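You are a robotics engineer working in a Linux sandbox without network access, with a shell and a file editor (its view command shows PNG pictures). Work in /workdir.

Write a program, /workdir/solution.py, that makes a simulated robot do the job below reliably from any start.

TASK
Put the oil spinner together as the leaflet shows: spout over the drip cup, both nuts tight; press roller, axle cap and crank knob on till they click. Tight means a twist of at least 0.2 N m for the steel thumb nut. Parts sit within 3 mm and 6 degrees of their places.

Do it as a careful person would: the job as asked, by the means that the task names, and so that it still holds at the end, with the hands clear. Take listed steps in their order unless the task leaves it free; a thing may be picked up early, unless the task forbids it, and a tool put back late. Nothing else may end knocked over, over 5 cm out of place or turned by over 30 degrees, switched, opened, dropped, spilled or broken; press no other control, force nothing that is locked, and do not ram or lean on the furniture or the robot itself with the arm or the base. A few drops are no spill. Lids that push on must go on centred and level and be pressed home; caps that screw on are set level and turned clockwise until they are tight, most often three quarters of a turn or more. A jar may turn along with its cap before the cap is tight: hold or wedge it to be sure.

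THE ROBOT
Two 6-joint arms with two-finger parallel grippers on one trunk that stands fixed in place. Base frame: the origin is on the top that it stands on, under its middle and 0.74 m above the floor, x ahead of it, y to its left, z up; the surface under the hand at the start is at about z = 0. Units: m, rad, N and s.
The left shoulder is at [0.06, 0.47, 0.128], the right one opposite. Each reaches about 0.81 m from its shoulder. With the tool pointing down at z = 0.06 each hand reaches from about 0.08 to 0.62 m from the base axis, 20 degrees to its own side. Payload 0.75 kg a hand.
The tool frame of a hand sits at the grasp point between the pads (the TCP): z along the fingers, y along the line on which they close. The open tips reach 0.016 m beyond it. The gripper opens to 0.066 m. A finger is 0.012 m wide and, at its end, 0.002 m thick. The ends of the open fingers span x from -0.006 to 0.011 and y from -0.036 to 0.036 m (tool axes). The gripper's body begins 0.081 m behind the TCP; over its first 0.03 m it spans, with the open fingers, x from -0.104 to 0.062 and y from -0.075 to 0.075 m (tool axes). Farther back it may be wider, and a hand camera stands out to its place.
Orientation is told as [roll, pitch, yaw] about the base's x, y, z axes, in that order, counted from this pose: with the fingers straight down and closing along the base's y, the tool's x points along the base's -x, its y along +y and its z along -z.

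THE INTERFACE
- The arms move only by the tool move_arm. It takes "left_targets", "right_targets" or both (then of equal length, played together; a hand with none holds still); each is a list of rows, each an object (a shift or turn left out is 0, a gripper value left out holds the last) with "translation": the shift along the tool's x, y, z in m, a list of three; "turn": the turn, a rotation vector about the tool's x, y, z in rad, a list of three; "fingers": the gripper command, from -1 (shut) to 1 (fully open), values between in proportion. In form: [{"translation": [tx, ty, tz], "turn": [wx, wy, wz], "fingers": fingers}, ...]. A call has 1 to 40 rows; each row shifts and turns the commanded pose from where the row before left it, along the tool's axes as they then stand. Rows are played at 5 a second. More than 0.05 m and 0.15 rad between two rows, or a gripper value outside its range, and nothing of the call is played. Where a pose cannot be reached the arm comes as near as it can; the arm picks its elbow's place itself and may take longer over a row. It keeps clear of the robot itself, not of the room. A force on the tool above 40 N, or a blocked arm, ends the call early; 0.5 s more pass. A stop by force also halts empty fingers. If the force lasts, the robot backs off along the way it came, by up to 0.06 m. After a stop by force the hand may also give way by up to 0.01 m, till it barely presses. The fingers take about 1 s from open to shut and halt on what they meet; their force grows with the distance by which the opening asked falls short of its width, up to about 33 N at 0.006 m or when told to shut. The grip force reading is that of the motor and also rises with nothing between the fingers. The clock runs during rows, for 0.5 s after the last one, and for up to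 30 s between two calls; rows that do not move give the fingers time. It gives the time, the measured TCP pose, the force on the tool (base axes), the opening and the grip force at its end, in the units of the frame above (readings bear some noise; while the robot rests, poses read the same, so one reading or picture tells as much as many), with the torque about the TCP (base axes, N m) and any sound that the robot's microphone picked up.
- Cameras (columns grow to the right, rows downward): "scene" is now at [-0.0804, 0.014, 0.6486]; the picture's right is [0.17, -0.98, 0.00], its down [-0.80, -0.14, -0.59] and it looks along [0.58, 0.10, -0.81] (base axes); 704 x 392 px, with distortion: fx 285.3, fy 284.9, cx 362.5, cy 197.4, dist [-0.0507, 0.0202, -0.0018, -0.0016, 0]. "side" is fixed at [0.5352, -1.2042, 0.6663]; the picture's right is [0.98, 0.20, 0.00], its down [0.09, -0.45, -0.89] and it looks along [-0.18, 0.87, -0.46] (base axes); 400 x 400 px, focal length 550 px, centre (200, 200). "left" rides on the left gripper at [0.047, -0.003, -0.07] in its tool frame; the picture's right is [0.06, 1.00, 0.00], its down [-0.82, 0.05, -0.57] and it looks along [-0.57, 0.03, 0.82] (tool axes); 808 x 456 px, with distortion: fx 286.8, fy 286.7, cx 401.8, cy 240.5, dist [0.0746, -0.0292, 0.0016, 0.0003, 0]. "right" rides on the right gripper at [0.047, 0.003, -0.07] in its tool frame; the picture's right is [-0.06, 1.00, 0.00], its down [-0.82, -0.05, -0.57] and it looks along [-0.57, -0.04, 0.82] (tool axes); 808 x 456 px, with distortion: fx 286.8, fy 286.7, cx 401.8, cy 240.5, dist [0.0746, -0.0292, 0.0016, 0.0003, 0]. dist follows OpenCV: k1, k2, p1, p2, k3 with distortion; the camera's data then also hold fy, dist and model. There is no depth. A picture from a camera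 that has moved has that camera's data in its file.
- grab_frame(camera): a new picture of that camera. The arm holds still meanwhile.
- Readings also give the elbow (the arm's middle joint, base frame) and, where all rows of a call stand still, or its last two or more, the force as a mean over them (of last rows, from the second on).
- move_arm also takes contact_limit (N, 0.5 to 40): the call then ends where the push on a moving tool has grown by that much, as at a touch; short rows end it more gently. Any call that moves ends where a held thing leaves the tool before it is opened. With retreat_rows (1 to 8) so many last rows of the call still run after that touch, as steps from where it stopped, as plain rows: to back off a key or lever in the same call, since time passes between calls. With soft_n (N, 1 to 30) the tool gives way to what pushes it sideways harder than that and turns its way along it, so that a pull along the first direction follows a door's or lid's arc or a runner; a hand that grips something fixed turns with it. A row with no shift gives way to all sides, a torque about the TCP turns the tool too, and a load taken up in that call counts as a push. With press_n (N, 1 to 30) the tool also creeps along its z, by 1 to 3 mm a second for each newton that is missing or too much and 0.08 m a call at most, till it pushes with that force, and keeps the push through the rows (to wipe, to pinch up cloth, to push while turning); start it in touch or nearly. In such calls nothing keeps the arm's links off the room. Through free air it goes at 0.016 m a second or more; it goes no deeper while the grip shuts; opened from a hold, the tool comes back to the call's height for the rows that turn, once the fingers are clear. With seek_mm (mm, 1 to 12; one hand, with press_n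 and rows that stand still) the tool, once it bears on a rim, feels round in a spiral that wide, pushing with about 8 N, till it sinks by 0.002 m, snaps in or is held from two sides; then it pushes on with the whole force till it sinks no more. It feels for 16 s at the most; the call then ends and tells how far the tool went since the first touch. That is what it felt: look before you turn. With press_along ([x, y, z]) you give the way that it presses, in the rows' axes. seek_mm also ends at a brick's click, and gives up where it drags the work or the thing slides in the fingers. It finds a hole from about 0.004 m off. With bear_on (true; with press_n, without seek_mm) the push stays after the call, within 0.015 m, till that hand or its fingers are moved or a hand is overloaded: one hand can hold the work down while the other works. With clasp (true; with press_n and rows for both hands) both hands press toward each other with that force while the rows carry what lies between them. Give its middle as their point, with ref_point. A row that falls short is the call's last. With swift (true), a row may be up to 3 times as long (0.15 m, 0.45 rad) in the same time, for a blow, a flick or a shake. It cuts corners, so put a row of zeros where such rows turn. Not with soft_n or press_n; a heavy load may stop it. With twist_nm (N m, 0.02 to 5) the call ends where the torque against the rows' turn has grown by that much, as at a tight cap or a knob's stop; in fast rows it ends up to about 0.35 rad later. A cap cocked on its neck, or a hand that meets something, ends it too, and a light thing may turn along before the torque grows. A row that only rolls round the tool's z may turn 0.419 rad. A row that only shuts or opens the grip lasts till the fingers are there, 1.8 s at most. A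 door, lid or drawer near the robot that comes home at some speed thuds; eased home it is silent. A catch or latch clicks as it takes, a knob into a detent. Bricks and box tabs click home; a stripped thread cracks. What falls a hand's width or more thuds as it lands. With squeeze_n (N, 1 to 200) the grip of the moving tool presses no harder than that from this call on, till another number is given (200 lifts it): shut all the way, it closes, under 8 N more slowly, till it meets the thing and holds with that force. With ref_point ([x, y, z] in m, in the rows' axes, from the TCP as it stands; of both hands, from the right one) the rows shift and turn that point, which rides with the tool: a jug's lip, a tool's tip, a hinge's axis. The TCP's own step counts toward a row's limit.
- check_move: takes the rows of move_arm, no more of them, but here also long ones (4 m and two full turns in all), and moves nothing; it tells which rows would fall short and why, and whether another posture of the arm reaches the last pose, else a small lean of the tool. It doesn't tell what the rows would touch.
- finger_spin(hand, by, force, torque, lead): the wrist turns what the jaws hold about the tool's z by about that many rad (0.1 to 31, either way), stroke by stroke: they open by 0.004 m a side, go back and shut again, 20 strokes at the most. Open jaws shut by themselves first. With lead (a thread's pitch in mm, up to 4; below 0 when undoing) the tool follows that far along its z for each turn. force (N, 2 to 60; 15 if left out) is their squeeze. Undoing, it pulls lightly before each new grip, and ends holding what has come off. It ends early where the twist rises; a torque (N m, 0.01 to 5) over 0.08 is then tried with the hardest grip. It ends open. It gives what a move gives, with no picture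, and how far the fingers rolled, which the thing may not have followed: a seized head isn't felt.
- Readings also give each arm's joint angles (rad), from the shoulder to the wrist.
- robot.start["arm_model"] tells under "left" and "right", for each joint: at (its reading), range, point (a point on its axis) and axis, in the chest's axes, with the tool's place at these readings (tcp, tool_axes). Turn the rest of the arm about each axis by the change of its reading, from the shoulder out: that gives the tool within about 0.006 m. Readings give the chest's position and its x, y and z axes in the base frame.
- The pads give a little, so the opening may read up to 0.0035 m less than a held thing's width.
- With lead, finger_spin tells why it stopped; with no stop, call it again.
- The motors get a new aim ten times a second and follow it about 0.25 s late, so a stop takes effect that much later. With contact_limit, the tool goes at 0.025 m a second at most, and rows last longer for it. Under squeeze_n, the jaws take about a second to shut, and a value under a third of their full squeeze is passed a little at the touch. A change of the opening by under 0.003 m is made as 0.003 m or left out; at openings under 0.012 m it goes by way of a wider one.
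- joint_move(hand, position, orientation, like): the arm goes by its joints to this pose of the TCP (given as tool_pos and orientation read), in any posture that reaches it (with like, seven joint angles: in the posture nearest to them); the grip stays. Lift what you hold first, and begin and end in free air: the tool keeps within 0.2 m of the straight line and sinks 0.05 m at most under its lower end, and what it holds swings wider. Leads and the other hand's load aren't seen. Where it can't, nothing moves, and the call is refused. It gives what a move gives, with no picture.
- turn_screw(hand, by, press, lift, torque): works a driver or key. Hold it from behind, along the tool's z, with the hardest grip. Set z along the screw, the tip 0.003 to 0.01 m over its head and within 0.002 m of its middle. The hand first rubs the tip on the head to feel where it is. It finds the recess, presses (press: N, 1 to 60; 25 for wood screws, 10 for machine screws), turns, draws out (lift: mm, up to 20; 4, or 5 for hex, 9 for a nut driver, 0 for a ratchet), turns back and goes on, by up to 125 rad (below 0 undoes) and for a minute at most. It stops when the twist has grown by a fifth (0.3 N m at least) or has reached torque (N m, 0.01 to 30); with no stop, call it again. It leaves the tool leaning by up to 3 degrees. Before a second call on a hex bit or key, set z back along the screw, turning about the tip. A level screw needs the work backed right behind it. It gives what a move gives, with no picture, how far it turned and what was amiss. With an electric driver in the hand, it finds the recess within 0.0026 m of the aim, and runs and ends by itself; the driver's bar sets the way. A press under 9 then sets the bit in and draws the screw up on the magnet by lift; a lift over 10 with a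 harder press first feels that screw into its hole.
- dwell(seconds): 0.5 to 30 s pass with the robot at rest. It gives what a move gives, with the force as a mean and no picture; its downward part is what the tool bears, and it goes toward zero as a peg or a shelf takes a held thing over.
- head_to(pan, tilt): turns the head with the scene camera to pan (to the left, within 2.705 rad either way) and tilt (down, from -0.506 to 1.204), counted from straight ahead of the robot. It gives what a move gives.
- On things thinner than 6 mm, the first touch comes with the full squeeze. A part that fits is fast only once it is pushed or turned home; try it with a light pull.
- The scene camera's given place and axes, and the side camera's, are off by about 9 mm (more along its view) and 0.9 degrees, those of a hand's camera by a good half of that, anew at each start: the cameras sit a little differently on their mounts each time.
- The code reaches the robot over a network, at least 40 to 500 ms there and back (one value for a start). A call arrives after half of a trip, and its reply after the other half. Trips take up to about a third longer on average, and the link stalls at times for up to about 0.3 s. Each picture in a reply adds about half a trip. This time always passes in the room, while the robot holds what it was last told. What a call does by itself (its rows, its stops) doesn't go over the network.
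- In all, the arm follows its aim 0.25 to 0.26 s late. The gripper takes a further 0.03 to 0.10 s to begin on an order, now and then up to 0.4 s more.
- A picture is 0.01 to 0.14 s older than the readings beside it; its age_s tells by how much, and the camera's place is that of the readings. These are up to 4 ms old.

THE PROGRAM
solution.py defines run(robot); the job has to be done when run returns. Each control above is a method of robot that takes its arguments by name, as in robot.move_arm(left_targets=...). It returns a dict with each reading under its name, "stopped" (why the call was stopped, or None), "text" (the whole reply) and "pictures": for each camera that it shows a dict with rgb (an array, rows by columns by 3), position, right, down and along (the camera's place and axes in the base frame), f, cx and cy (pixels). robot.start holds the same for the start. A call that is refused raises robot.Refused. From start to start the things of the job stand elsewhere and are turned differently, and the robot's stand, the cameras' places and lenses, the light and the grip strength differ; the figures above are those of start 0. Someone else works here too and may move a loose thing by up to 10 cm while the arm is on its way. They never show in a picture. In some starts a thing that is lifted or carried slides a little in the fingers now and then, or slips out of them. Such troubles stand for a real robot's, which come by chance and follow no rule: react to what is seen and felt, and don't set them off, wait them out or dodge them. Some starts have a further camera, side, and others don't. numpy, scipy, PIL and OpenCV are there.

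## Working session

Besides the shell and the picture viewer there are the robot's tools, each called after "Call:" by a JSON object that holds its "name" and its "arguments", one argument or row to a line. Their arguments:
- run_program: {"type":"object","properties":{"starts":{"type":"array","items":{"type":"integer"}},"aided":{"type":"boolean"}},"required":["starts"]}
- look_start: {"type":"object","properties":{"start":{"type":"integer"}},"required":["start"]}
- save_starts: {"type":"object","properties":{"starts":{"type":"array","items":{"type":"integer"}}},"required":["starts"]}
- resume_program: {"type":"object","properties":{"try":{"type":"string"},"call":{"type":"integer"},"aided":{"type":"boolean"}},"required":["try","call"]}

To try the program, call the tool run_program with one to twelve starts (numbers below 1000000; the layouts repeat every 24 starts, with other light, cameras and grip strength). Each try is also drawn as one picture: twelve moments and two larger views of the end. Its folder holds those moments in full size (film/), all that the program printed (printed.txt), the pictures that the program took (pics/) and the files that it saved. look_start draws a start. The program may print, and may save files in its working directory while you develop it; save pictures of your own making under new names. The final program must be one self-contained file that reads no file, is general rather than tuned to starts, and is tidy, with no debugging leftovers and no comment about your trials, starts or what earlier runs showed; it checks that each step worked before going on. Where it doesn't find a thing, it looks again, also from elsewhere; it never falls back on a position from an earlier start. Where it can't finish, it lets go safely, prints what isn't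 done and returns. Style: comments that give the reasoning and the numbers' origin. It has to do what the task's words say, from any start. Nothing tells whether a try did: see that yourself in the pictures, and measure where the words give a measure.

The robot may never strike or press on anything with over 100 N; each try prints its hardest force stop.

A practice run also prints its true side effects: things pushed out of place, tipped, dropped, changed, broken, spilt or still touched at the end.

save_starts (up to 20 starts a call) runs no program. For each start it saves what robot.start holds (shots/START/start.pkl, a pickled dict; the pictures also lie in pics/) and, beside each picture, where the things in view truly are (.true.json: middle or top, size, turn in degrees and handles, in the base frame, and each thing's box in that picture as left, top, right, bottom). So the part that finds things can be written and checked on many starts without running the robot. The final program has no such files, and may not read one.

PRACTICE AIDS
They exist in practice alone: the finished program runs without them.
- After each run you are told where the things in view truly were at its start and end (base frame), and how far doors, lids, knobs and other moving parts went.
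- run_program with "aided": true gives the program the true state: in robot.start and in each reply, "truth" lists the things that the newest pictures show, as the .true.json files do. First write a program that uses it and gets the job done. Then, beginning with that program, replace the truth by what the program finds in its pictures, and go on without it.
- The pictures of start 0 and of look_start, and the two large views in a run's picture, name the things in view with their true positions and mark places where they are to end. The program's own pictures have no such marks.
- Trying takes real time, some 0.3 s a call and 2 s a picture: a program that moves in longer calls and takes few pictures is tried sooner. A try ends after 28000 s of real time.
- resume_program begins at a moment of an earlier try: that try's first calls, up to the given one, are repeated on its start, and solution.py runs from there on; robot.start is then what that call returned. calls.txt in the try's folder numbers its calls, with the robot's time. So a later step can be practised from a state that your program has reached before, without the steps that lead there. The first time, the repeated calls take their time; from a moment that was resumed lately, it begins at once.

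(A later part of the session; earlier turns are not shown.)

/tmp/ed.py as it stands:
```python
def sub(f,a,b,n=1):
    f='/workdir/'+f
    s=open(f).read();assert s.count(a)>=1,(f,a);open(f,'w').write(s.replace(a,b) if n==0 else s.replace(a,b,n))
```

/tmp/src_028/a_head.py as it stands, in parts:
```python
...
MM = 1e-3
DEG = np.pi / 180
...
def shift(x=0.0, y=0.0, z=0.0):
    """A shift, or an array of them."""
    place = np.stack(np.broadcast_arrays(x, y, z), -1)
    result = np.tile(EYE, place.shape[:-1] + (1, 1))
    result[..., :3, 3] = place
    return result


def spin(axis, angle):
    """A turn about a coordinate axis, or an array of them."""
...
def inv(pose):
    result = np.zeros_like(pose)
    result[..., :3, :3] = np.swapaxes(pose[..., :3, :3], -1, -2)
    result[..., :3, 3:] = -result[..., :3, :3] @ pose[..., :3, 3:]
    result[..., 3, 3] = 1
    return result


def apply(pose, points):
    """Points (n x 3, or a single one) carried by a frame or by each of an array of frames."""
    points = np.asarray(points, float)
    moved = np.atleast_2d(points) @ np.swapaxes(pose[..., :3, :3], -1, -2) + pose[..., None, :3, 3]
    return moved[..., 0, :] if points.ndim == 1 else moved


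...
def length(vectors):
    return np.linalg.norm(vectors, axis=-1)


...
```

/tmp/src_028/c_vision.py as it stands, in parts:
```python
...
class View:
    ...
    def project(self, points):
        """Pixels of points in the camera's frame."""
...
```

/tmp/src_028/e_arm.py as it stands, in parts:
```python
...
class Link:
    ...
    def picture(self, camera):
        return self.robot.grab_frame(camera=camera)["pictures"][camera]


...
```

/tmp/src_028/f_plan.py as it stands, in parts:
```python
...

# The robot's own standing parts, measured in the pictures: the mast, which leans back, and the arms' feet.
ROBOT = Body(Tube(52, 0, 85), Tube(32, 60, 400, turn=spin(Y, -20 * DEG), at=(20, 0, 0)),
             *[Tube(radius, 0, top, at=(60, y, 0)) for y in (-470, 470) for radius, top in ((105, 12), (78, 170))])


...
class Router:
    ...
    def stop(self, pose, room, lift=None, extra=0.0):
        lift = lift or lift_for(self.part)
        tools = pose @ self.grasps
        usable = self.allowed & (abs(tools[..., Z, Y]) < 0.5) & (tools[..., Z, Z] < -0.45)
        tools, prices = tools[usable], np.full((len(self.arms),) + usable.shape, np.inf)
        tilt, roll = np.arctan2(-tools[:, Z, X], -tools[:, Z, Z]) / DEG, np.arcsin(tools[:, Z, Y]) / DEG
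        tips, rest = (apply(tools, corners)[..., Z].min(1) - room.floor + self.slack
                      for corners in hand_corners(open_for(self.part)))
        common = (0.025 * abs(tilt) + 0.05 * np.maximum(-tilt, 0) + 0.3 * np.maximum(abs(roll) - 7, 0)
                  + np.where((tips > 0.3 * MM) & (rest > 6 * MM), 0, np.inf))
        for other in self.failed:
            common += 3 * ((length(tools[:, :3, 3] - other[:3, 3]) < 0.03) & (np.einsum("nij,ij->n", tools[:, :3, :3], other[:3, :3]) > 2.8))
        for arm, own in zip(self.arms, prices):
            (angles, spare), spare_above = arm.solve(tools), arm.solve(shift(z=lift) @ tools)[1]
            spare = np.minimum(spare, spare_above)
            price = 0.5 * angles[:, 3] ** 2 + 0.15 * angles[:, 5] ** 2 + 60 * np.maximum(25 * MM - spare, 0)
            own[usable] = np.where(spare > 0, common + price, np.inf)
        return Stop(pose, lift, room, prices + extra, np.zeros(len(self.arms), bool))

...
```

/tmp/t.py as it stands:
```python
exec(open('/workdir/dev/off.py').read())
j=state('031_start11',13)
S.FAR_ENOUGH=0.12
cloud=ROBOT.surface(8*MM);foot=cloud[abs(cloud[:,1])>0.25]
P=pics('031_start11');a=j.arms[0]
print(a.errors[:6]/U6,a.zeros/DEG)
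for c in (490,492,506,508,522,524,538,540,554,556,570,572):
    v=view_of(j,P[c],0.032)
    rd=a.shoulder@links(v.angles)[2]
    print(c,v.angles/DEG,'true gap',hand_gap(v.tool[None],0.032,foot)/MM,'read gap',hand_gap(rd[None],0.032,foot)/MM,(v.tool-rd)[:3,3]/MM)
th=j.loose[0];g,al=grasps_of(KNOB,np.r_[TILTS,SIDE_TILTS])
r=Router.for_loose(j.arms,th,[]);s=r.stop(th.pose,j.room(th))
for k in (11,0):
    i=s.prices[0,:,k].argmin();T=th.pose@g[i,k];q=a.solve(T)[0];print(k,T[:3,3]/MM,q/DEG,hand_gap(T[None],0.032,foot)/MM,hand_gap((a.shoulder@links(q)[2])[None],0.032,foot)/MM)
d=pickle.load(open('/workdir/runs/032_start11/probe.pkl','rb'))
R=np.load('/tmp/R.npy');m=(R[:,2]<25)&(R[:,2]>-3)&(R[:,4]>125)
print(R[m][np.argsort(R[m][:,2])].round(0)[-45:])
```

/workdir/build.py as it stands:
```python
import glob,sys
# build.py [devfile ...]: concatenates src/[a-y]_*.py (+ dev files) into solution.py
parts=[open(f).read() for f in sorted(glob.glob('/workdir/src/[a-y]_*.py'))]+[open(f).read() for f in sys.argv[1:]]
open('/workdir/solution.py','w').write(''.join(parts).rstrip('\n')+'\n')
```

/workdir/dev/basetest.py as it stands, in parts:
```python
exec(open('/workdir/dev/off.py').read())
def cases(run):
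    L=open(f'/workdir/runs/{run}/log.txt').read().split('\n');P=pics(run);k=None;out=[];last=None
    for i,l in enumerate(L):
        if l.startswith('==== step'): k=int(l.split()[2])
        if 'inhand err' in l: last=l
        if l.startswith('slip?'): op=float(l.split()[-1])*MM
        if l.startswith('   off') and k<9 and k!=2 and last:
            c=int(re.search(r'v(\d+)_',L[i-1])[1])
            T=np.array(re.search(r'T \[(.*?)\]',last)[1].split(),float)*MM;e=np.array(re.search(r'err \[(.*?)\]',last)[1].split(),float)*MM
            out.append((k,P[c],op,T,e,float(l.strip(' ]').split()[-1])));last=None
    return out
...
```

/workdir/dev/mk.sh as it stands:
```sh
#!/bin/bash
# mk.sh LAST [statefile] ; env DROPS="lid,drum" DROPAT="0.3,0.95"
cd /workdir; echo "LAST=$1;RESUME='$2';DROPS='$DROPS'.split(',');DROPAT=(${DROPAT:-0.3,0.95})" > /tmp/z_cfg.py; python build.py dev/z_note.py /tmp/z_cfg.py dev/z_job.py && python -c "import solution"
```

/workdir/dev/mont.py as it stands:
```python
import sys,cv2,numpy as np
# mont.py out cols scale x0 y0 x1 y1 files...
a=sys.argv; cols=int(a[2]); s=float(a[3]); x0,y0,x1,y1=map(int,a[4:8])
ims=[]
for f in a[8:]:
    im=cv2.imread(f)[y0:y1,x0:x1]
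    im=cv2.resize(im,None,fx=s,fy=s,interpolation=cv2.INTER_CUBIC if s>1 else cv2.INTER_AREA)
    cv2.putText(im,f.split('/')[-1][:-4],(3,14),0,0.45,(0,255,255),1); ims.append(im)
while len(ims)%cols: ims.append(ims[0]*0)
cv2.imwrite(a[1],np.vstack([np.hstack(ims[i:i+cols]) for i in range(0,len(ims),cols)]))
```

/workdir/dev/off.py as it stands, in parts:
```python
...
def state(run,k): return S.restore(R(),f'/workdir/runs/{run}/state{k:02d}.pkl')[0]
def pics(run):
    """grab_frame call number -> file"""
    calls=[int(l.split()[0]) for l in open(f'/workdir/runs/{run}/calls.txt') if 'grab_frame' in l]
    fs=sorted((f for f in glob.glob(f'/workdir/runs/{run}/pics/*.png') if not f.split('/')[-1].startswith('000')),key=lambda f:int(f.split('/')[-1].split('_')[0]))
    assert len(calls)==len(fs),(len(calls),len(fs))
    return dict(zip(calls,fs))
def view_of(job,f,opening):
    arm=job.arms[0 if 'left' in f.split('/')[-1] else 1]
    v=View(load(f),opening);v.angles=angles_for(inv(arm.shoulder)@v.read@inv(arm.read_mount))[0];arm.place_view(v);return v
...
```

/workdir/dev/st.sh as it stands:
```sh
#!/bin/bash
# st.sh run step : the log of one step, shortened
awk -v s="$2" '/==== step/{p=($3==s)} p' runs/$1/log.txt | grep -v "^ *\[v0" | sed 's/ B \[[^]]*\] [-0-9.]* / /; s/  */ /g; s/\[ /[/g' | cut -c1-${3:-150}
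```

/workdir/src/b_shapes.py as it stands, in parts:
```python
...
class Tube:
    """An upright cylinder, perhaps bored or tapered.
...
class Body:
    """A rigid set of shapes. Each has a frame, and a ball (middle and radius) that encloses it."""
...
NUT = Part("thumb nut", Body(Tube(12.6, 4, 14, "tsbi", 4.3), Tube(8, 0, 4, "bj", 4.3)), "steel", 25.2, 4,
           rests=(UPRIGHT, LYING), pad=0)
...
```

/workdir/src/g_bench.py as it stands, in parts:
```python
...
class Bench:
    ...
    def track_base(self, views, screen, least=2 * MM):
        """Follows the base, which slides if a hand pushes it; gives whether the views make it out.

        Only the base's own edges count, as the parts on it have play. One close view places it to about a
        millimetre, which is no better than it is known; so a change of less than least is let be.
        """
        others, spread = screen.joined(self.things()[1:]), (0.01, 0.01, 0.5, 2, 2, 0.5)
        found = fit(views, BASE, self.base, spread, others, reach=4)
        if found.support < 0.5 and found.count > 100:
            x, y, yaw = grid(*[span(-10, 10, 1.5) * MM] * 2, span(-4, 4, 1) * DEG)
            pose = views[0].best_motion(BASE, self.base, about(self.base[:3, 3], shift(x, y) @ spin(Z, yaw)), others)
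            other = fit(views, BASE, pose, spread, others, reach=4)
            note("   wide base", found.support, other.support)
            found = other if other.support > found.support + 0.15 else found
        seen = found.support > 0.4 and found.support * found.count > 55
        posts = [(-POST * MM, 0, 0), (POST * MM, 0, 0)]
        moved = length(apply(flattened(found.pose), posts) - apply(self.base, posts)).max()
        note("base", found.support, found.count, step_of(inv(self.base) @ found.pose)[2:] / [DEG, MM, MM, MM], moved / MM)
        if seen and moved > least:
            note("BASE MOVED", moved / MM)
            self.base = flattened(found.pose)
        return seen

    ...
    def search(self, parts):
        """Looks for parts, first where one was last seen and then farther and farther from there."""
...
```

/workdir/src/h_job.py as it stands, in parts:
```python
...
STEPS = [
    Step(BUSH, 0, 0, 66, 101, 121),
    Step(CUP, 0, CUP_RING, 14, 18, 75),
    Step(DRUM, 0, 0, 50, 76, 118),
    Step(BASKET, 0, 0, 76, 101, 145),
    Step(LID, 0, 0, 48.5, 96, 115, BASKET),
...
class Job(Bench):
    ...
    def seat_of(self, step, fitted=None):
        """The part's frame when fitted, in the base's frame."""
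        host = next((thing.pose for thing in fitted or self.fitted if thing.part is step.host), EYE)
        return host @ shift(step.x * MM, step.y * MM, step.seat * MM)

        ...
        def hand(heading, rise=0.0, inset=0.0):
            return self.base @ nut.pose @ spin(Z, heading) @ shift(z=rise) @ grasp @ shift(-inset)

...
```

```bash
cd /workdir; dev/mk.sh 14; python /tmp/t.py
```

```text
[ 0.29 -0.04 -0.03 -0.42 -0.81 -1.3 ] [-1.97  0.18 -0.41  5.81 -0.95 -0.42]
490 [-67.96 -96.87 137.66  33.9   63.93  57.33] true gap [36.71] read gap [27.13] [ 12.75 -12.85   6.29]
492 [-68.74 -89.67 140.77  37.54  56.66  49.29] true gap [35.16] read gap [25.54] [ 11.29 -14.8    4.41]
506 [-67.87 -99.47 136.28  32.95  67.51  59.98] true gap [35.3] read gap [25.89] [ 13.31 -12.11   6.97]
508 [-68.28 -90.13 141.4   37.86  56.66  49.33] true gap [31.87] read gap [22.44] [ 11.48 -14.78   4.45]
522 [ -76.84  -92.28  138.43   44.51   74.81 -136.34] true gap [34.59] read gap [22.36] [ 11.34 -18.81   6.94]
524 [ -76.88  -83.99  141.24   46.85   67.74 -144.37] true gap [30.78] read gap [19.53] [ 10.35 -20.31   4.15]
538 [-68.22 -99.76 136.33  34.32  69.24  61.15] true gap [30.92] read gap [22.5] [ 13.46 -12.55   7.33]
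540 [-68.07 -93.5  142.82  36.41  58.28  52.66] true gap [19.5] read gap [11.45] [ 12.34 -14.07   4.83]
554 [ -75.79  -92.65  139.21   45.65   74.28 -134.57] true gap [29.85] read gap [18.77] [ 11.42 -18.95   7.04]
556 [ -74.91  -83.72  141.11   46.01   67.67 -143.97] true gap [29.73] read gap [18.7] [ 11.22 -19.68   4.04]
570 [ -67.48 -101.05  136.3    35.63   68.31   62.04] true gap [33.58] read gap [24.8] [ 13.06 -12.64   7.86]
572 [-67.23 -95.1  143.7   36.03  58.09  55.1 ] true gap [13.51] read gap [6.36] [ 12.62 -13.65   4.98]
11 [226.2  352.05  16.09] [-66.81 -85.84 142.93  41.53  51.11  44.75] [29.91] [23.37]
0 [230.66 354.64  19.42] [ -76.54  -76.07  142.57   50.61   61.39 -153.87] [8.68] [10.8]
[[   1.  120.    5.   25.  140.   14.    1.   -5. -123.  140.  -40.  111.  131.   57.  350.  180.]
 [   0.  120.    5.   70.  136.    0.    1.  -13. -114.  136.  -11.   62. -119.  225.  399.  100.]
 [   1.  120.    5.   34.  130.   53.    1.  140. -107.  130.  -16.  116.  -19.   63.  533.  180.]
 [   0.  120.    5.   41.  127.    0.    1.   -5. -104.  127.  -15.  115.  -18.  113.  418.  180.]
 [   0.  120.    6.   45.  134.    0.    1.  -16. -143.  134.  -26.  101.  -88.   79.  377.  180.]
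 [   1.  120.    6.   82.  134.  107.   -1.   50.  -78.  134.   16.   65.   17.  107. -333.   12.]
 [   1.  120.    6.   80.  144.    5.   -1.   48. -100.  144.  -42.   61.  126.  241. -443.   60.]
 [   1.  120.    7.   71.  136.    7.    1.   29. -102.  136.  -10.   62.  130.  218.  520.   60.]
 [   0.  120.    7.   65.  146.    0.    1.  -58. -113.  146.   12.   41.  -33.  185.  321.   60.]
 [   1.  120.    8.   68.  141.   65.    1.  -19.  -74.  141.  -44.   70.  161.  116.  313.   30.]
 [   1.  120.    8.   74.  142.  107.    1.   85.  -90.  142.  -25.   52.  -43.  138.  611.   12.]
 [   1.  120.    8.   75.  147.  164.    1. -148.  -82.  147.   54.   55.   29.   20.  291.   12.]
 [   1.  120.    8.   86.  145.   80.    1.   46.  -98.  145.   -7.   44.  -78.  183.  574.   12.]
 [   0.  120.    9.   75.  128.    0.    1.  -70. -119.  128.  -27.  100.  -55.    4.  360.  180.]
 [   0.  120.    9.   83.  125.    0.    1.    2. -126.  125.   -3.   90.   86.  182.  465.  180.]
 [   0.  120.    9.   86.  144.    0.   -1.  -92.  -99.  144.   59.   71.   47.  216. -616.  100.]
 [   0.  120.    9.   55.  131.    0.    1. -105. -133.  131.   22.   91.  -84.  106.  358.  180.]
 [   1.  120.   10.   69.  137.   35.    1.   26.  -85.  137.   17.   55.   32.  184.  584.   12.]
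 [   0.  120.   11.   97.  137.    0.    1.  -91. -133.  137.  -11.   47. -163.   28.  252.  180.]
 [   0.  120.   11.   81.  139.    0.   -1.   69. -106.  139.   -0.   57.   99.  119. -315.   60.]
 [   1.  120.   12.   78.  142.   65.   -1.   50.  -92.  142.  -22.   49.  131.  202. -386.   12.]
 [   0.  120.   14.   92.  134.    0.    1.  -35. -110.  134.   14.   64.  -83.  234.  404.  100.]
 [   0.  120.   14.   60.  147.    0.    1.  -57.  -92.  147.  -81.   24.  114.  129.  214.   30.]
 [   0.  120.   14.   84.  138.    0.    1.   74. -104.  138.  -38.   73.  124.  211.  572.  100.]
 [   0.  120.   14.   78.  126.    0.    1.  -41. -112.  126.  -28.  102.  133.   72.  338.  180.]
 [   1.  120.   14.   92.  144.   45.    1.  -56.  -95.  144.   20.   41.  -98.  196.  350.   12.]
 [   0.  120.   15.   77.  146.    0.    1.  -44. -102.  146.  -56.   34.  -85.  162.  245.   60.]
 [   0.  120.   15.   81.  147.    0.   -1.    3.  -97.  147.  -17.   28.   44.  264. -486.   12.]
 [   0.  120.   16.   80.  134.    0.   -1.  -61.  -99.  134.    8.   59.   54.  169. -619.   60.]
 [   0.  120.   16.   72.  146.    0.    1.  -74. -113.  146.    7.   38.  -16.  128.  282.   60.]
 [   0.  120.   17.   77.  138.    0.    1.  -83.  -95.  138.   -7.   43.   57.   70.  263.   30.]
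 [   1.  120.   17.   79.  130.   40.    1.  -13.  -85.  130.    8.   81.    9.  183.  469.   60.]
 [   0.  120.   18.   69.  136.    0.    1.  -22. -118.  136.  -55.   72.  100.  152.  265.  180.]
 [   0.  120.   19.   95.  134.    0.    1.  -61. -105.  134.  -27.   73.  -58.   57.  296.  100.]
 [   0.  120.   19.   91.  126.    0.    1.  -83. -102.  126.   39.  101. -134.  196.  374.  180.]
 [   0.  120.   19.   72.  140.    0.    1.  -44.  -98.  140.    5.   44.  131.  208.  347.   30.]
 [   0.  120.   21.   78.  136.    0.    1.  -92.  -93.  136.    9.   52. -129.   78.  283.   30.]
 [   0.  120.   22.   93.  136.    0.    1.  -36. -104.  136.   34.   71. -120.  246.  467.  100.]
 [   0.  120.   22.   77.  140.    0.    1. -116. -116.  140.   15.   48.  -38.    2.  268.  100.]
 [   0.  120.   23.   75.  127.    0.    1.  -16.  -95.  127.   16.   83. -152.  218.  480.  100.]
 [   0.  120.   23.  120.  129.    0.    1.   -3.  -79.  129.   -4.   72.   -4.  203.  451.   30.]
 [   0.  120.   23.   73.  131.    0.    1.  -39. -128.  131.  -28.   79. -105.  111.  310.  180.]
 [   0.  120.   23.  101.  128.    0.    1.    3. -111.  128.   44.   83. -108.  210.  616.  180.]
 [   0.  120.   24.   81.  134.    0.    1.  -43.  -99.  134.   -7.   52.   63.  200.  313.   60.]
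 [   0.   81.   25.   82.  148.    0.    1. -113.  -79.  148.   95.   40. -149.   86.  203.   12.]]
```

```bash
cd /workdir; python - <<'E'
import sys;sys.path.insert(0,'/tmp')
from ed import sub
sub('src/f_plan.py','''# The robot's own standing parts, measured in the pictures: the mast, which leans back, and the arms' feet.
ROBOT = Body(Tube(52, 0, 85), Tube(32, 60, 400, turn=spin(Y, -20 * DEG), at=(20, 0, 0)),
             *[Tube(radius, 0, top, at=(60, y, 0)) for y in (-470, 470) for radius, top in ((105, 12), (78, 170))])''',
'''# The robot's own standing parts, measured in the pictures: the mast, which leans back, and the arms' feet.
# An arm keeps some 25 mm off its own foot, so the feet are taken to be as wide as the plates under them.
ROBOT = Body(Tube(52, 0, 85), Tube(32, 60, 400, turn=spin(Y, -20 * DEG), at=(20, 0, 0)),
             *[Tube(105, 0, 170, at=(60, y, 0)) for y in (-470, 470)])''')
sub('src/f_plan.py','common += 3 * ((length','common += 6 * ((length')
E
dev/st.sh 031_start10 9 170 | head -70; dev/st.sh 031_start10 8 150 | head -40
```

```text
==== step 9 call 403 time 683.70 cpu 60.33
chain thumb nut 13.40 [('right', np.int64(4)), ('left', np.int64(9))]
move thumb nut right False 0.00
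 T [-112.32 -1.03 165. ] tilt 0 yaw 53.00 [0.158, 0.172] 
measure thumb nut 0.65 [-0.54 -0.24 -0.05]
 T [-112.32 -1.03 165. ] tilt 0 yaw 53.00 [0.158, 0.172] 
measure thumb nut 0.53 [0.38 -0.18 -0.06]
gripped thumb nut 24.80 21.50
 T [-112.32 -1.03 165. ] tilt 0 yaw 53.00 [0.158, 0.172] 
 T [-140.94 -494.61 7. ] tilt 0 yaw -96.00 [0.0, 0.014] inhand err [9.02 -3.06 0.1 ]
grip thumb nut 0.45 122 [0. 0.02 -0. 0.11 -0.05 0.19] free 0.77 [0.18 2.83 -0.02 0.01 -0.05 0.44]
 T [-112.32 -1.03 165. ] tilt 0 yaw 53.00 [0.158, 0.172] 
 T [-288.92 -205.98 62. ] tilt 1 yaw -21.00 [0.055, 0.069] inhand err [3.2 -7.76 -0.54]
slip? thumb nut 0.72 0.21 [-0.2 0.03 -0. -0.27 -0.05 0.44] 24.80 votes 120 0 0 0
 T [-112.32 -1.03 165. ] tilt 0 yaw 53.00 [0.158, 0.172] 
measure thumb nut 0.69 [-0.13 1.41 -0.01]
chain thumb nut 3.39 [('left', np.int64(9))]
move thumb nut left True 37.00
 T [-112.32 -1.03 165. ] tilt 0 yaw 53.00 [0.158, 0.172] 
measure thumb nut 0.66 [-0.71 -4.01 -0.06]
 T [-112.32 -1.03 165. ] tilt 0 yaw 53.00 [0.158, 0.172] 
measure thumb nut 0.74 [-0.55 -0.52 0.22]
gripped thumb nut 24.50 21.60
 T [-112.32 -1.03 165. ] tilt 0 yaw 53.00 [0.158, 0.172] 
 T [-289.89 -203.97 7. ] tilt 0 yaw -21.00 [0.0, 0.014] inhand err [4.34 -4. -0.15]
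grip thumb nut 0.83 161 [0.02 0.15 -0.09 0.08 0.19 -0.06] free 0.82 [0.22 0.24 -0.18 0.09 -0.01 -0.15]
 T [-112.32 -1.03 165. ] tilt 0 yaw 53.00 [0.158, 0.172] 
 T [105.86 7.16 193. ] tilt 2 yaw 107.00 [0.186, 0.201] inhand err [-0.73 2.95 -1.02]
slip? thumb nut 0.80 2.22 [-0.11 -2.03 0.06 0.5 -0.04 0.44] 24.50 votes 163 91 3 83
SLIPPED
base 0.50 6 [0.01 -0.02 0.08 -0. ] 0.10
 off [-0.3 0.96 -0.54 3.34 -5.79 21.06]
 T [-112.32 -1.03 165. ] tilt 0 yaw 53.00 [0.158, 0.172] 
 T [105.86 7.16 193. ] tilt 2 yaw 107.00 [0.186, 0.201] inhand err [-0.9 2.96 -0.28]
spot 0.76 0.76
 T [-112.32 -1.03 165. ] tilt 0 yaw 53.00 [0.158, 0.172] 
 T [103.89 9.19 181. ] tilt 1 yaw 107.00 [0.174, 0.188] inhand err [-2.04 2.88 0.32]
slip? thumb nut 0.80 0.06 [0.09 -0.06 -0.07 0.03 -0.01 -0.07] 24.50 votes 162 0 0 0
base 0.33 6 [0.01 -0. 0.05 0. ] 0.06
 off [-1.47 -1.01 -0.12 3.79 -8.38 8.44]
settled 2.13 0.14
in -0.26 [-0.01 0.22 -0.03 1.62 -2.89 2.34] [15.8, -21.2, 8.6]
stroke 1.72 5.65 -0.02 [-0.15, -0.26, 0.26] [-16.8, 12.0, -0.1] [-0.34 -1.41 0.25 -1.17 -0.41 -4.88] 24.50
 regrip 3.58 21.80 [-0.13, -0.25, -0.16]
MISHAP the fingers did not shut on the nut 
 T [-112.32 -1.03 165. ] tilt 0 yaw 53.00 [0.158, 0.172] 
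 T [119.01 15.93 171. ] tilt 94 yaw -30.00 [0.152, 0.19] 
spot 0.73 0.73
 T [-112.32 -1.03 165. ] tilt 0 yaw 53.00 [0.158, 0.172] 
 T [119.01 15.93 171. ] tilt 94 yaw -30.00 [0.152, 0.19] 
base 0.12 33 [0.11 -0.57 0.88 0.03] 1.23
 heights 0.30 0.28 -0.27 2.32
seated thumb nut 0.29 0.30 142 [-0.05 -0.11 -0. -0.46 0.28 -0.27]
 T [-112.32 -1.03 165. ] tilt 0 yaw 53.00 [0.158, 0.172] 
 T [119.01 15.93 171. ] tilt 94 yaw -30.00 [0.152, 0.19] 
base 0.00 0 [0. 0. 0. 0.] 0.00
 regrip 0.52 0.00 [0.22, 0.2, 0.16]
MISHAP the fingers did not shut on the nut 
 T [-112.32 -1.03 165. ] tilt 0 yaw 53.00 [0.158, 0.172] 
 T [124.89 8.83 171. ] tilt 90 yaw -16.00 [0.152, 0.189] 
spot 0.71 0.71
 T [-112.32 -1.03 165. ] tilt 0 yaw 53.00 [0.158, 0.172] 
 T [124.89 8.83 171. ] tilt 90 yaw -16.00 [0.152, 0.189] 
base 0.16 38 [-0.07 0.2 -0.56 -0.02] 0.72
 heights 0.23 0.23 -0.07 -0.07
seated thumb nut 0.23 0.23 141 [-0.19 0. -0. 0.19 -0.13 -0.07]
 T [-112.32 -1.03 165. ] tilt 0 yaw 53.00 [0.158, 0.172] 
 T [124.89 8.83 171. ] tilt 90 yaw -16.00 [0.152, 0.189] 
spot 0.72 0.72
 T [-112.32 -1.03 165. ] tilt 0 yaw 53.00 [0.158, 0.172] 
==== step 8 call 284 time 437.70 cpu 43.97
chain thumb nut 10.75 [('right', np.int64(4)), ('left', np.int64(4))]
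move thumb nut right False -0.00
measure thumb nut 0.66 [-0.24 2.35 -0.04]
measure thumb nut 0.52 [0.44 0.32 -0.08]
gripped thumb nut 24.80 21.80
 T [-79.23 -361.43 7. ] tilt 0 yaw -128.00 [0.0, 0.014] inhand err [-0.26 -1.39 0.12]
grip thumb nut 0.61 122 [-0.01 0.1 0. 0.01 -0.05 0.36] free 0.85 [-0.1 2.47 0. -0.22 -0.05 0.44]
 T [-227.31 39.98 59. ] tilt 0 yaw -68.00 [0.052, 0.067] inhand err [-1.4 -2.32 -1.18]
slip? thumb nut 0.79 0.15 [0.24 -0.1 -0.01 -0.14 -0.05 0.34] 24.80 votes 119 0 0 0
measure thumb nut 0.67 [-1.31 1.19 -0.01]
chain thumb nut 0.74 [('left', np.int64(4))]
move thumb nut left True 0.00
measure thumb nut 0.75 [-0.82 -3.18 -0.05]
measure thumb nut 0.72 [-0.12 -0.41 -0.17]
gripped thumb nut 24.80 22.80
 T [-230.24 42.09 7. ] tilt 0 yaw -68.00 [0.0, 0.014] inhand err [0.33 0.61 0.24]
grip thumb nut 0.74 126 [-0.01 0.09 -0. -0.6 0.16 0.26] free 0.83 [-0.38 0.71 0.01 -0.01 0.01 0.01]
 >> 314 move_arm stopped in row 5 (left hand): the held thing left the tool
MISHAP stopped in row 5 (left hand): the held thing left the tool; the commanded pose is now the measured one 
spot 0.75 0.75
dumped hunt 330
 TRUE steel thumb nut [146. 59. 7.] tilt 0 [0.0, 0.014]
 TRUE steel thumb nut [248. -472. 7.] tilt 0 [0.0, 0.014]
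 rest 0.64 [144.2 59.45 7.62] 3.99 0.00 [0.57 0.57 0.77 0.55 0.59]
 rest 0.75 [144.61 59.99 7.1 ] 0.00 0.08 [0.49 0.61 0.78 0.55 0.61]
 rest 0.48 [144.26 59.46 6.72] 168.83 0.00 [0.33 0.35 0.69 0.29 0.41]
 rest 0.53 [144.42 59.66 7.04] 180.00 0.08 [0.42 0.16 0.65 0.25 0.29]
 rest 0.48 [144.32 59.52 7.12] 169.03 0.00 [0.35 0.33 0.67 0.28 0.43]
 rest 0.53 [144.44 59.7 7.04] 180.00 0.08 [0.42 0.17 0.65 0.25 0.27]
 rest 0.63 [144.2 59.43 7.6 ] 4.13 0.00 [0.57 0.59 0.75 0.55 0.55]
 rest 0.74 [144.59 59.97 7.09] 0.00 0.08 [0.49 0.61 0.78 0.55 0.59]
 rest 0.37 [148.71 64.73 3.82] 166.94 0.00 [0.39 0.23 0.35 0.27 0.36]
 rest 0.45 [148.49 62.61 6.9 ] 180.00 0.08 [0.53 0.28 0.28 0.3 0.19]
 rest 0.49 [144.38 59.61 7.55] 170.56 0.00 [0.38 0.23 0.68 0.28 0.41]
 rest 0.55 [144.41 59.79 7.05] 180.00 0.08 [0.41 0.2 0.65 0.26 0.33]
 rest 0.41 [147.03 58.63 9.42] 71.32 0.00 [0.43 0.35 0.32 0.38 0.42]
 rest 0.41 [143.04 64.23 8.13] 91.38 0.00 [0.19 0.3 0.42 0.42 0.39]
 rest 0.42 [141.23 62.83 12.45] 90.00 0.08 [0.25 0.21 0.38 0.29 0.34]
 rest 0.33 [152.68 56.87 6.94] 4.05 0.00 [0.22 0.34 0.18 0.39 0.27]
```

```bash
cd /workdir; awk '/==== step/{p=($3==9)} p' runs/031_start10/log.txt | grep "\[v0" | head -12 | tr -d '\n'; cd runs/031_start10; python ../../dev/mont.py /tmp/m.png 2 0.65 0 0 1212 684 $(awk '/==== step/{p=($3==9)} p' log.txt | grep "\[v0" | sed -n 8,11p | sed 's/.*\[//; s/\]/.jpg/')
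```

```text
      [v0406_069]      [v0408_070]      [v0413_071]      [v0421_072]      [v0424_073]      [v0426_074]      [v0434_075]      [v0437_076]      [v0440_077]      [v0465_078]      [v0482_079]      [v0485_080]
```

View /tmp/m.png

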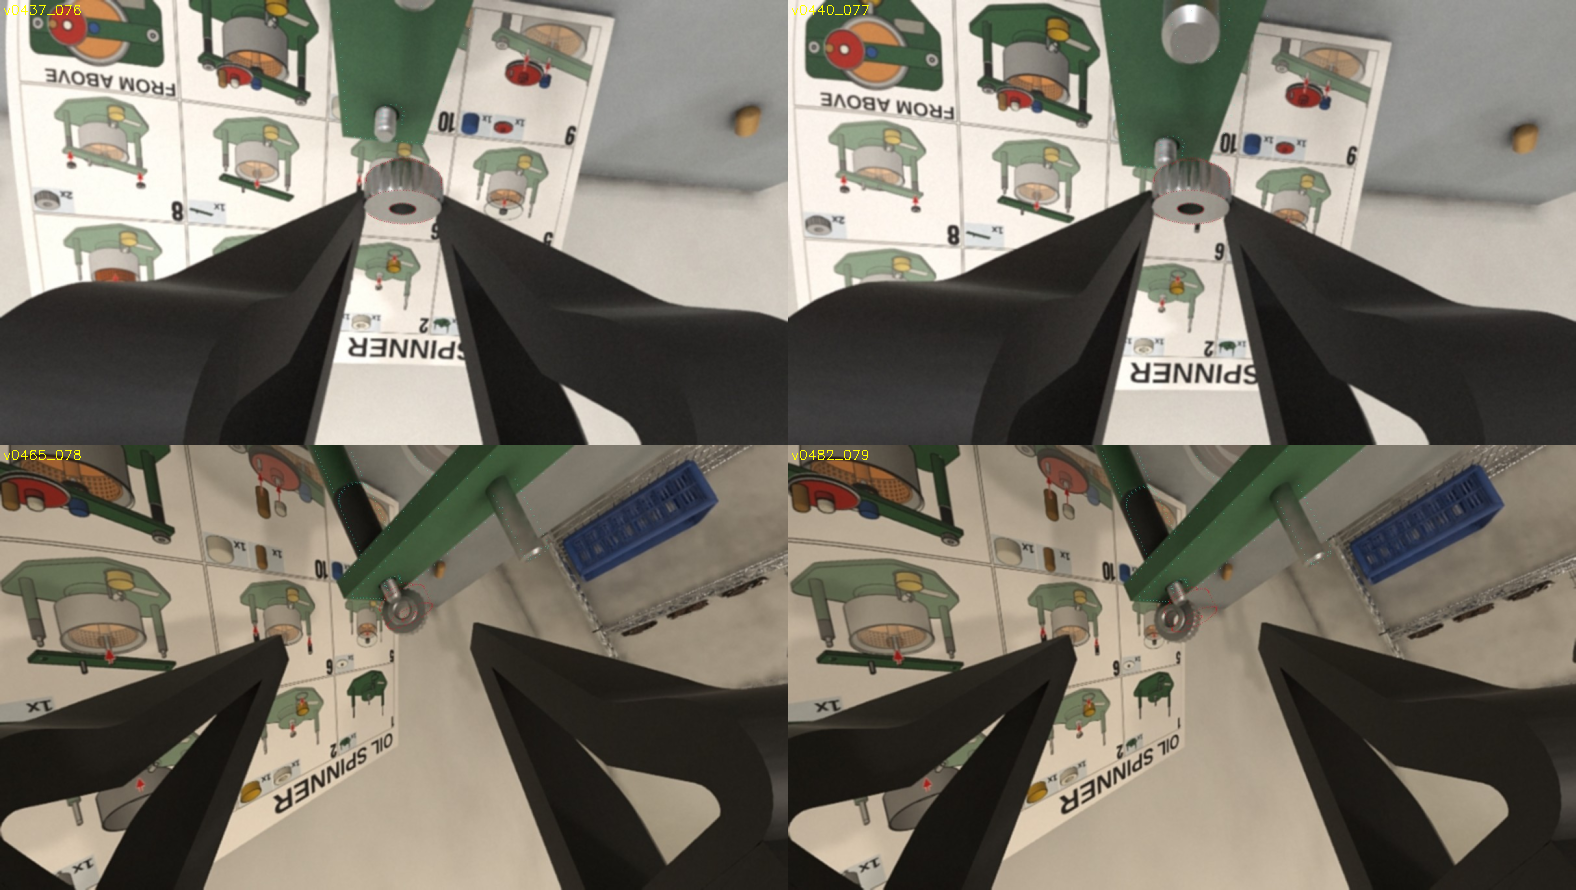

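```bash
cd /workdir; python - <<'E'
import glob,re,collections
T=collections.defaultdict(list)
for d in sorted(glob.glob('runs/028_*')+glob.glob('runs/031_*')+glob.glob('runs/029_*')):
    st=None;c=collections.Counter();m=collections.Counter();J=collections.Counter()
    for l in open(d+'/log.txt'):
        if l.startswith('==== step'): st=int(l.split()[2])
        if 'BLOCKED' in l: c[st]+=1
        if 'MISHAP' in l: m[st]+=1
        if 'JIGGLE' in l: J[st]+=1
    print(d[5:].ljust(12),' '.join((f'{c[k] or "."}'+('!'*min(m[k],3))+(f'j{J[k]}' if J[k] else '')).ljust(6) for k in range(14)))
print(' '*12,' '.join(n.ljust(6) for n in 'bush cup drum bask lid sl1 sl2 bar nut1 nut2 wheel roller cap knob'.split()))
E
dev/st.sh 031_start5 11 140 | grep -v "^slip\|^base\|hole" | head -50
```

```text
028_start1   .      .!     .      1      .      .      1      .!     1!!!   .      .      .      .      .     
028_start2   10!    .!     .      .      .      .      .      .!!!   .      .      .      .      .      1     
028_start3   .      .      .!     .      .      .      2      .      .      .      .      .      .      1     
028_start4   .      .      .      .      .      .      .      .!!    .      .      7      .      .      11!!  
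029_start4   .      .      .      .      .      .      .      .j3    .      .      .      .      .      .     
031_start10  .      .      .      .      .j2    .      4j1    .      .!     .!!!   .      .      .      .     
031_start11  .      .      .      .      .      .      .      .      .      .      .      .      .      .!!!  
031_start25  1      .      .      .      .      3      .      .      .      .      .      1!     .      3     
031_start5   1      .      .      .      .!     .      .      .!j8   .      .      .j1    4      .      11!   
031_start6   1!     .      .      .      .j2    .      .      .      .      .      .      .      3      5!!   
031_start7   1      .      .      .      .j5    .      2      .j2    .      .      .      4      4      2     
031_start8   .      .      .      .      .      .      .      .      .      .      .      .      .      .     
031_start9   .      .      .      .      .      .      1      .j1    .      .!     .      .      1!!!   .!    
             bush   cup    drum   bask   lid    sl1    sl2    bar    nut1   nut2   wheel  roller cap    knob  
==== step 11 call 615 time 1167.80 cpu 64.73
chain drive roller 3.70 [('left', np.int64(6))]
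move drive roller left True 15.00
measure drive roller 0.93 [0.68 1.13 0.02]
measure drive roller 0.82 [-0.28 -0.27 -0.14]
gripped drive roller 20.30 29.90
 T [215.26 93.05 9. ] tilt 0 yaw -136.00 [0.0, 0.018] inhand err [-0.41 1.86 0.11]
grip drive roller 0.78 81 [0. -0. -0.01 0.21 -0.02 -0.03] free 0.79 [0.27 -0.14 -0.07 0.02 0.02 -0.03]
 T [0.53 -3.31 201. ] tilt 1 yaw 69.00 [0.192, 0.211] inhand err [-1.14 -1.06 -0.9 ]
 off [0.41 -0.03 0.05 2.16 3.43 33.72]
 T [0.53 -3.31 201. ] tilt 1 yaw 69.00 [0.192, 0.21] inhand err [-1.14 -1.06 -0.9 ]
spot 0.53 0.57
 T [0.53 -3.31 189. ] tilt 0 yaw 69.00 [0.18, 0.198] inhand err [-1.42 -1.09 -0.5 ]
 off [0.06 0. 0.11 1.86 3.29 21.45]
settled 0.64 5.21
in -1.09 [0.87 0.17 0.13 -0.59 0.73 11.91] [9.8, -17.1, 8.2]
BLOCKED
 T [-0.19 -1.44 189. ] tilt 0 yaw 69.00 [0.18, 0.199] inhand err [-1.15 -0.66 -1. ]
 off [0.18 -0.11 -0.08 1.07 1.79 21.95]
settled 0.56 5.03
in -2.08 [1.08 0.39 0.33 0.59 -0.91 10.92] [9.0, -13.4, 5.9]
BLOCKED
 T [-1.34 -4.02 187. ] tilt 0 yaw 69.00 [0.178, 0.196] inhand err [-0.67 -1.54 -0.8 ]
 off [0.02 0.02 0.01 4.16 1.92 19.86]
settled 0.39 4.72
in -1.25 [0.83 0.53 0.16 -0.02 -0.07 11.75] [4.3, -5.6, 4.1]
BLOCKED
 T [-2.99 -2.52 187. ] tilt 0 yaw 70.00 [0.178, 0.196] inhand err [-1.71 -1.33 -0.09]
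 off [-0.27 -0.15 0.14 3.58 0.16 19.22]
settled 0.67 3.52
in 0.27 [1.17 -0.08 0.23 2.76 -0.21 13.27] [9.5, -17.3, 11.9]
BLOCKED
 T [-0.91 0.43 187. ] tilt 0 yaw 70.00 [0.178, 0.196] inhand err [-1.34 -0.89 -0.64]
 off [-0.13 0.11 0.16 0.45 -0.43 19.82]
settled 0.68 4.77
in -4.70 [0.39 -0.1 -0.04 -0.71 -0.73 8.3 ] [9.6, -17.7, 5.7]
in2 -10.69 [0.2 0.01 0.1 -0.77 0.35 2.31] [1.6, -1.9, 4.7]
down [0.11 0.32 0.08 -0.24 0.13 2.24] [7.0, -12.2, 1.0]
press 4.00 [0.52 0.19 0.23 0.21 0.81 1.72] [10.4, -17.4, 7.0]
press 7.99 [0.64 -0.32 0.12 -0.1 0.86 0.87] [7.9, -11.5, 19.9]
 >> 666 move_arm heard: snap
press 11.99 [0.88 -0.23 0.14 -0.25 1.22 -0.13] [8.8, -11.4, 24.9]
 T [-0.91 0.43 168. ] tilt 0 yaw 70.00 [0.159, 0.177] 
 heights 0.94 0.95 1.12 1.28
seated drive roller 0.81 0.94 99 [0.21 -0.31 0. -0.2 0.36 1.12]
```

```bash
cd /workdir; cat > dev/vs.sh <<'E'
#!/bin/bash
# vs.sh run step [which] : overlay files that precede an "off" line
awk -v s="$2" '/==== step/{p=($3==s)} p&&/^ *\[v0/{f=$1} p&&/^   off/{print f}' runs/$1/log.txt | sed "s/\[/runs\/$1\//; s/\]/.jpg/" | sed -n "${3:-1}p"
E
chmod +x dev/vs.sh; python dev/mont.py /tmp/m.png 4 0.9 390 60 830 400 $(dev/vs.sh 031_start5 11 1,2) $(dev/vs.sh 031_start5 13 1,2) $(dev/vs.sh 031_start7 12 1,2) $(dev/vs.sh 031_start7 11 1) $(dev/vs.sh 031_start7 13 1)  $(dev/vs.sh 031_start25 5 1) $(dev/vs.sh 031_start10 6 1) $(dev/vs.sh 031_start5 0 1) $(dev/vs.sh 031_start8 8 1)
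```

```text
(no output)
```

View /tmp/m.png

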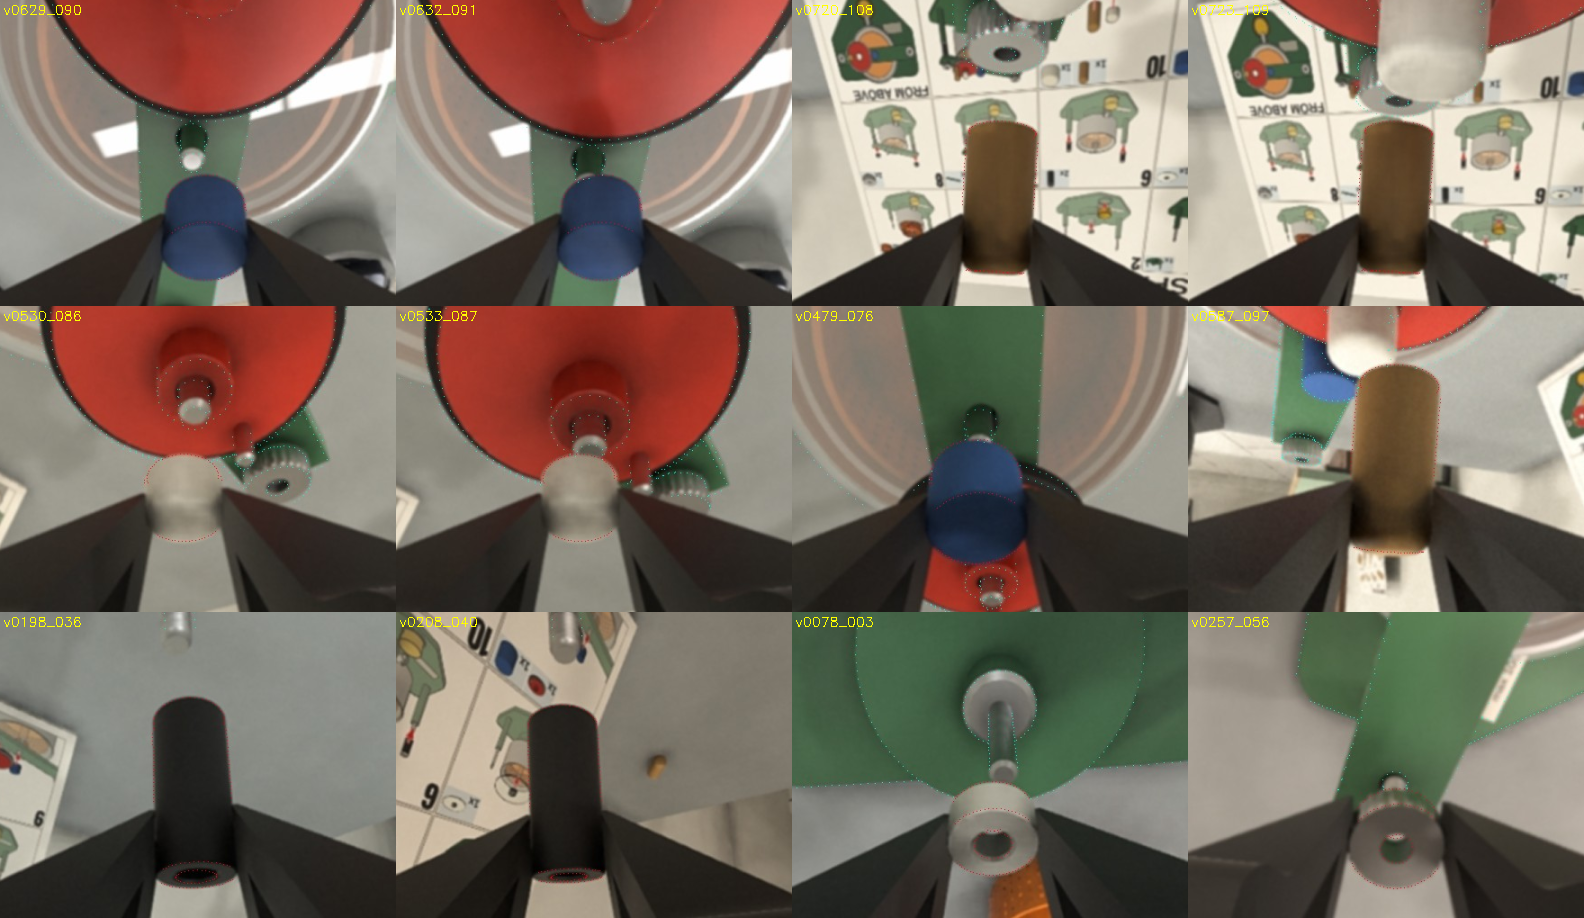

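```bash
cd /workdir; cat > dev/pinset.py <<'E'
"""Dataset of first hover views: (run, step, view, job, part middle as estimated, true part middle at hover, true final middle)"""
exec(open('/workdir/dev/off.py').read())
def nums(s): return np.array([float(x) for x in re.findall(r'-?\d+\.?\d*',s)])
def room(l):
    c=nums(l[l.index('T ')+2:l.index('tilt')]);b=nums(l[l.index(' B ')+3:].split('inhand')[0])
    return c*MM,apply(shift(*b[:2])@spin(Z,b[2]*DEG)@shift(y=0.041),c*MM)
def pinset(runs):
    out=[]
    for run in runs:
        txt=open(f'/workdir/runs/{run}/log.txt').read().split('==== step ')[1:];P=pics(run)
        for blk in txt:
            k=int(blk.split()[0])
            if k in (1,2,7,14): continue
            L=blk.split('\n');offs=[i for i,l in enumerate(L) if l.startswith('   off')]
            if not offs or any('SLIPPED' in l or 'BASE MOVED' in l for l in L[:offs[0]]): continue
            i=offs[0];hand=[l for l in L[:i] if 'inhand' in l]
            if not hand or 'MISHAP' in '\n'.join(L[:i]): continue
            job=state(run,k);step=STEPS[k];call=int(re.search(r'v(\d+)',L[i-1]).group(1))
            c,true=room(hand[-1]);est=apply(job.base,c)-nums(hand[-1].split('inhand err')[1])*MM
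            seat=job.base@job.seat_of(step)
            if length((est-seat[:3,3])[:2])>0.05: continue
            allT=[l for b in txt[txt.index(blk):txt.index(blk)+2] for l in b.split('\n') if l.startswith('      T ')]
            own=[l for l in L if l.startswith('      T ')]
            fin=[room(l)[1] for l in (allT if step.part is NUT and k==8 else own) if 'inhand' not in l and length((room(l)[1]-true)[:2])<0.012 and room(l)[1][Z]<true[Z]-0.005]
            v=view_of(job,P[call],step.part.width*MM)
            out.append(dict(run=run,k=k,view=v,job=job,est=est,true=true,fin=fin[-1] if fin else None,seat=seat,blocked=blk.count('BLOCKED'),call=call,moved='BASE MOVED' in blk))
    return out
RUNS=[d.split('/')[-1] for d in sorted(glob.glob('/workdir/runs/028_*')+glob.glob('/workdir/runs/031_*')+glob.glob('/workdir/runs/026_*')+glob.glob('/workdir/runs/027_*'))]
E
cat > /tmp/t.py <<'E'
exec(open('/workdir/dev/pinset.py').read())
D=pinset([r for r in RUNS if r[:3] in('031',)])
print(len(D))
tiles=[]
for k in (0,5,6,8,9,10,11,12):
    row=[]
    for d in [d for d in D if d['k']==k][:8]:
        v=d['view'];top=apply(d['seat'],(0,0,STEPS[k].depth));u=v.project(apply(inv(v.pose),top))
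        M=np.float32([[4,0,95-4*u[0]],[0,4,110-4*u[1]]])
        im=cv2.warpAffine(v.picture['rgb'][...,::-1].copy(),M,(190,170),flags=cv2.INTER_CUBIC)
        cv2.circle(im,(95,110),2,(0,0,255),-1);cv2.putText(im,f"{d['run'][9:]} s{k} b{d['blocked']}",(2,12),0,0.45,(0,255,255))
        row.append(im)
    tiles.append(np.hstack(row+[np.zeros((170,190,3),np.uint8)]*(8-len(row))))
cv2.imwrite('/tmp/m.png',np.vstack(tiles))
E
python /tmp/t.py
```

```text
72
```

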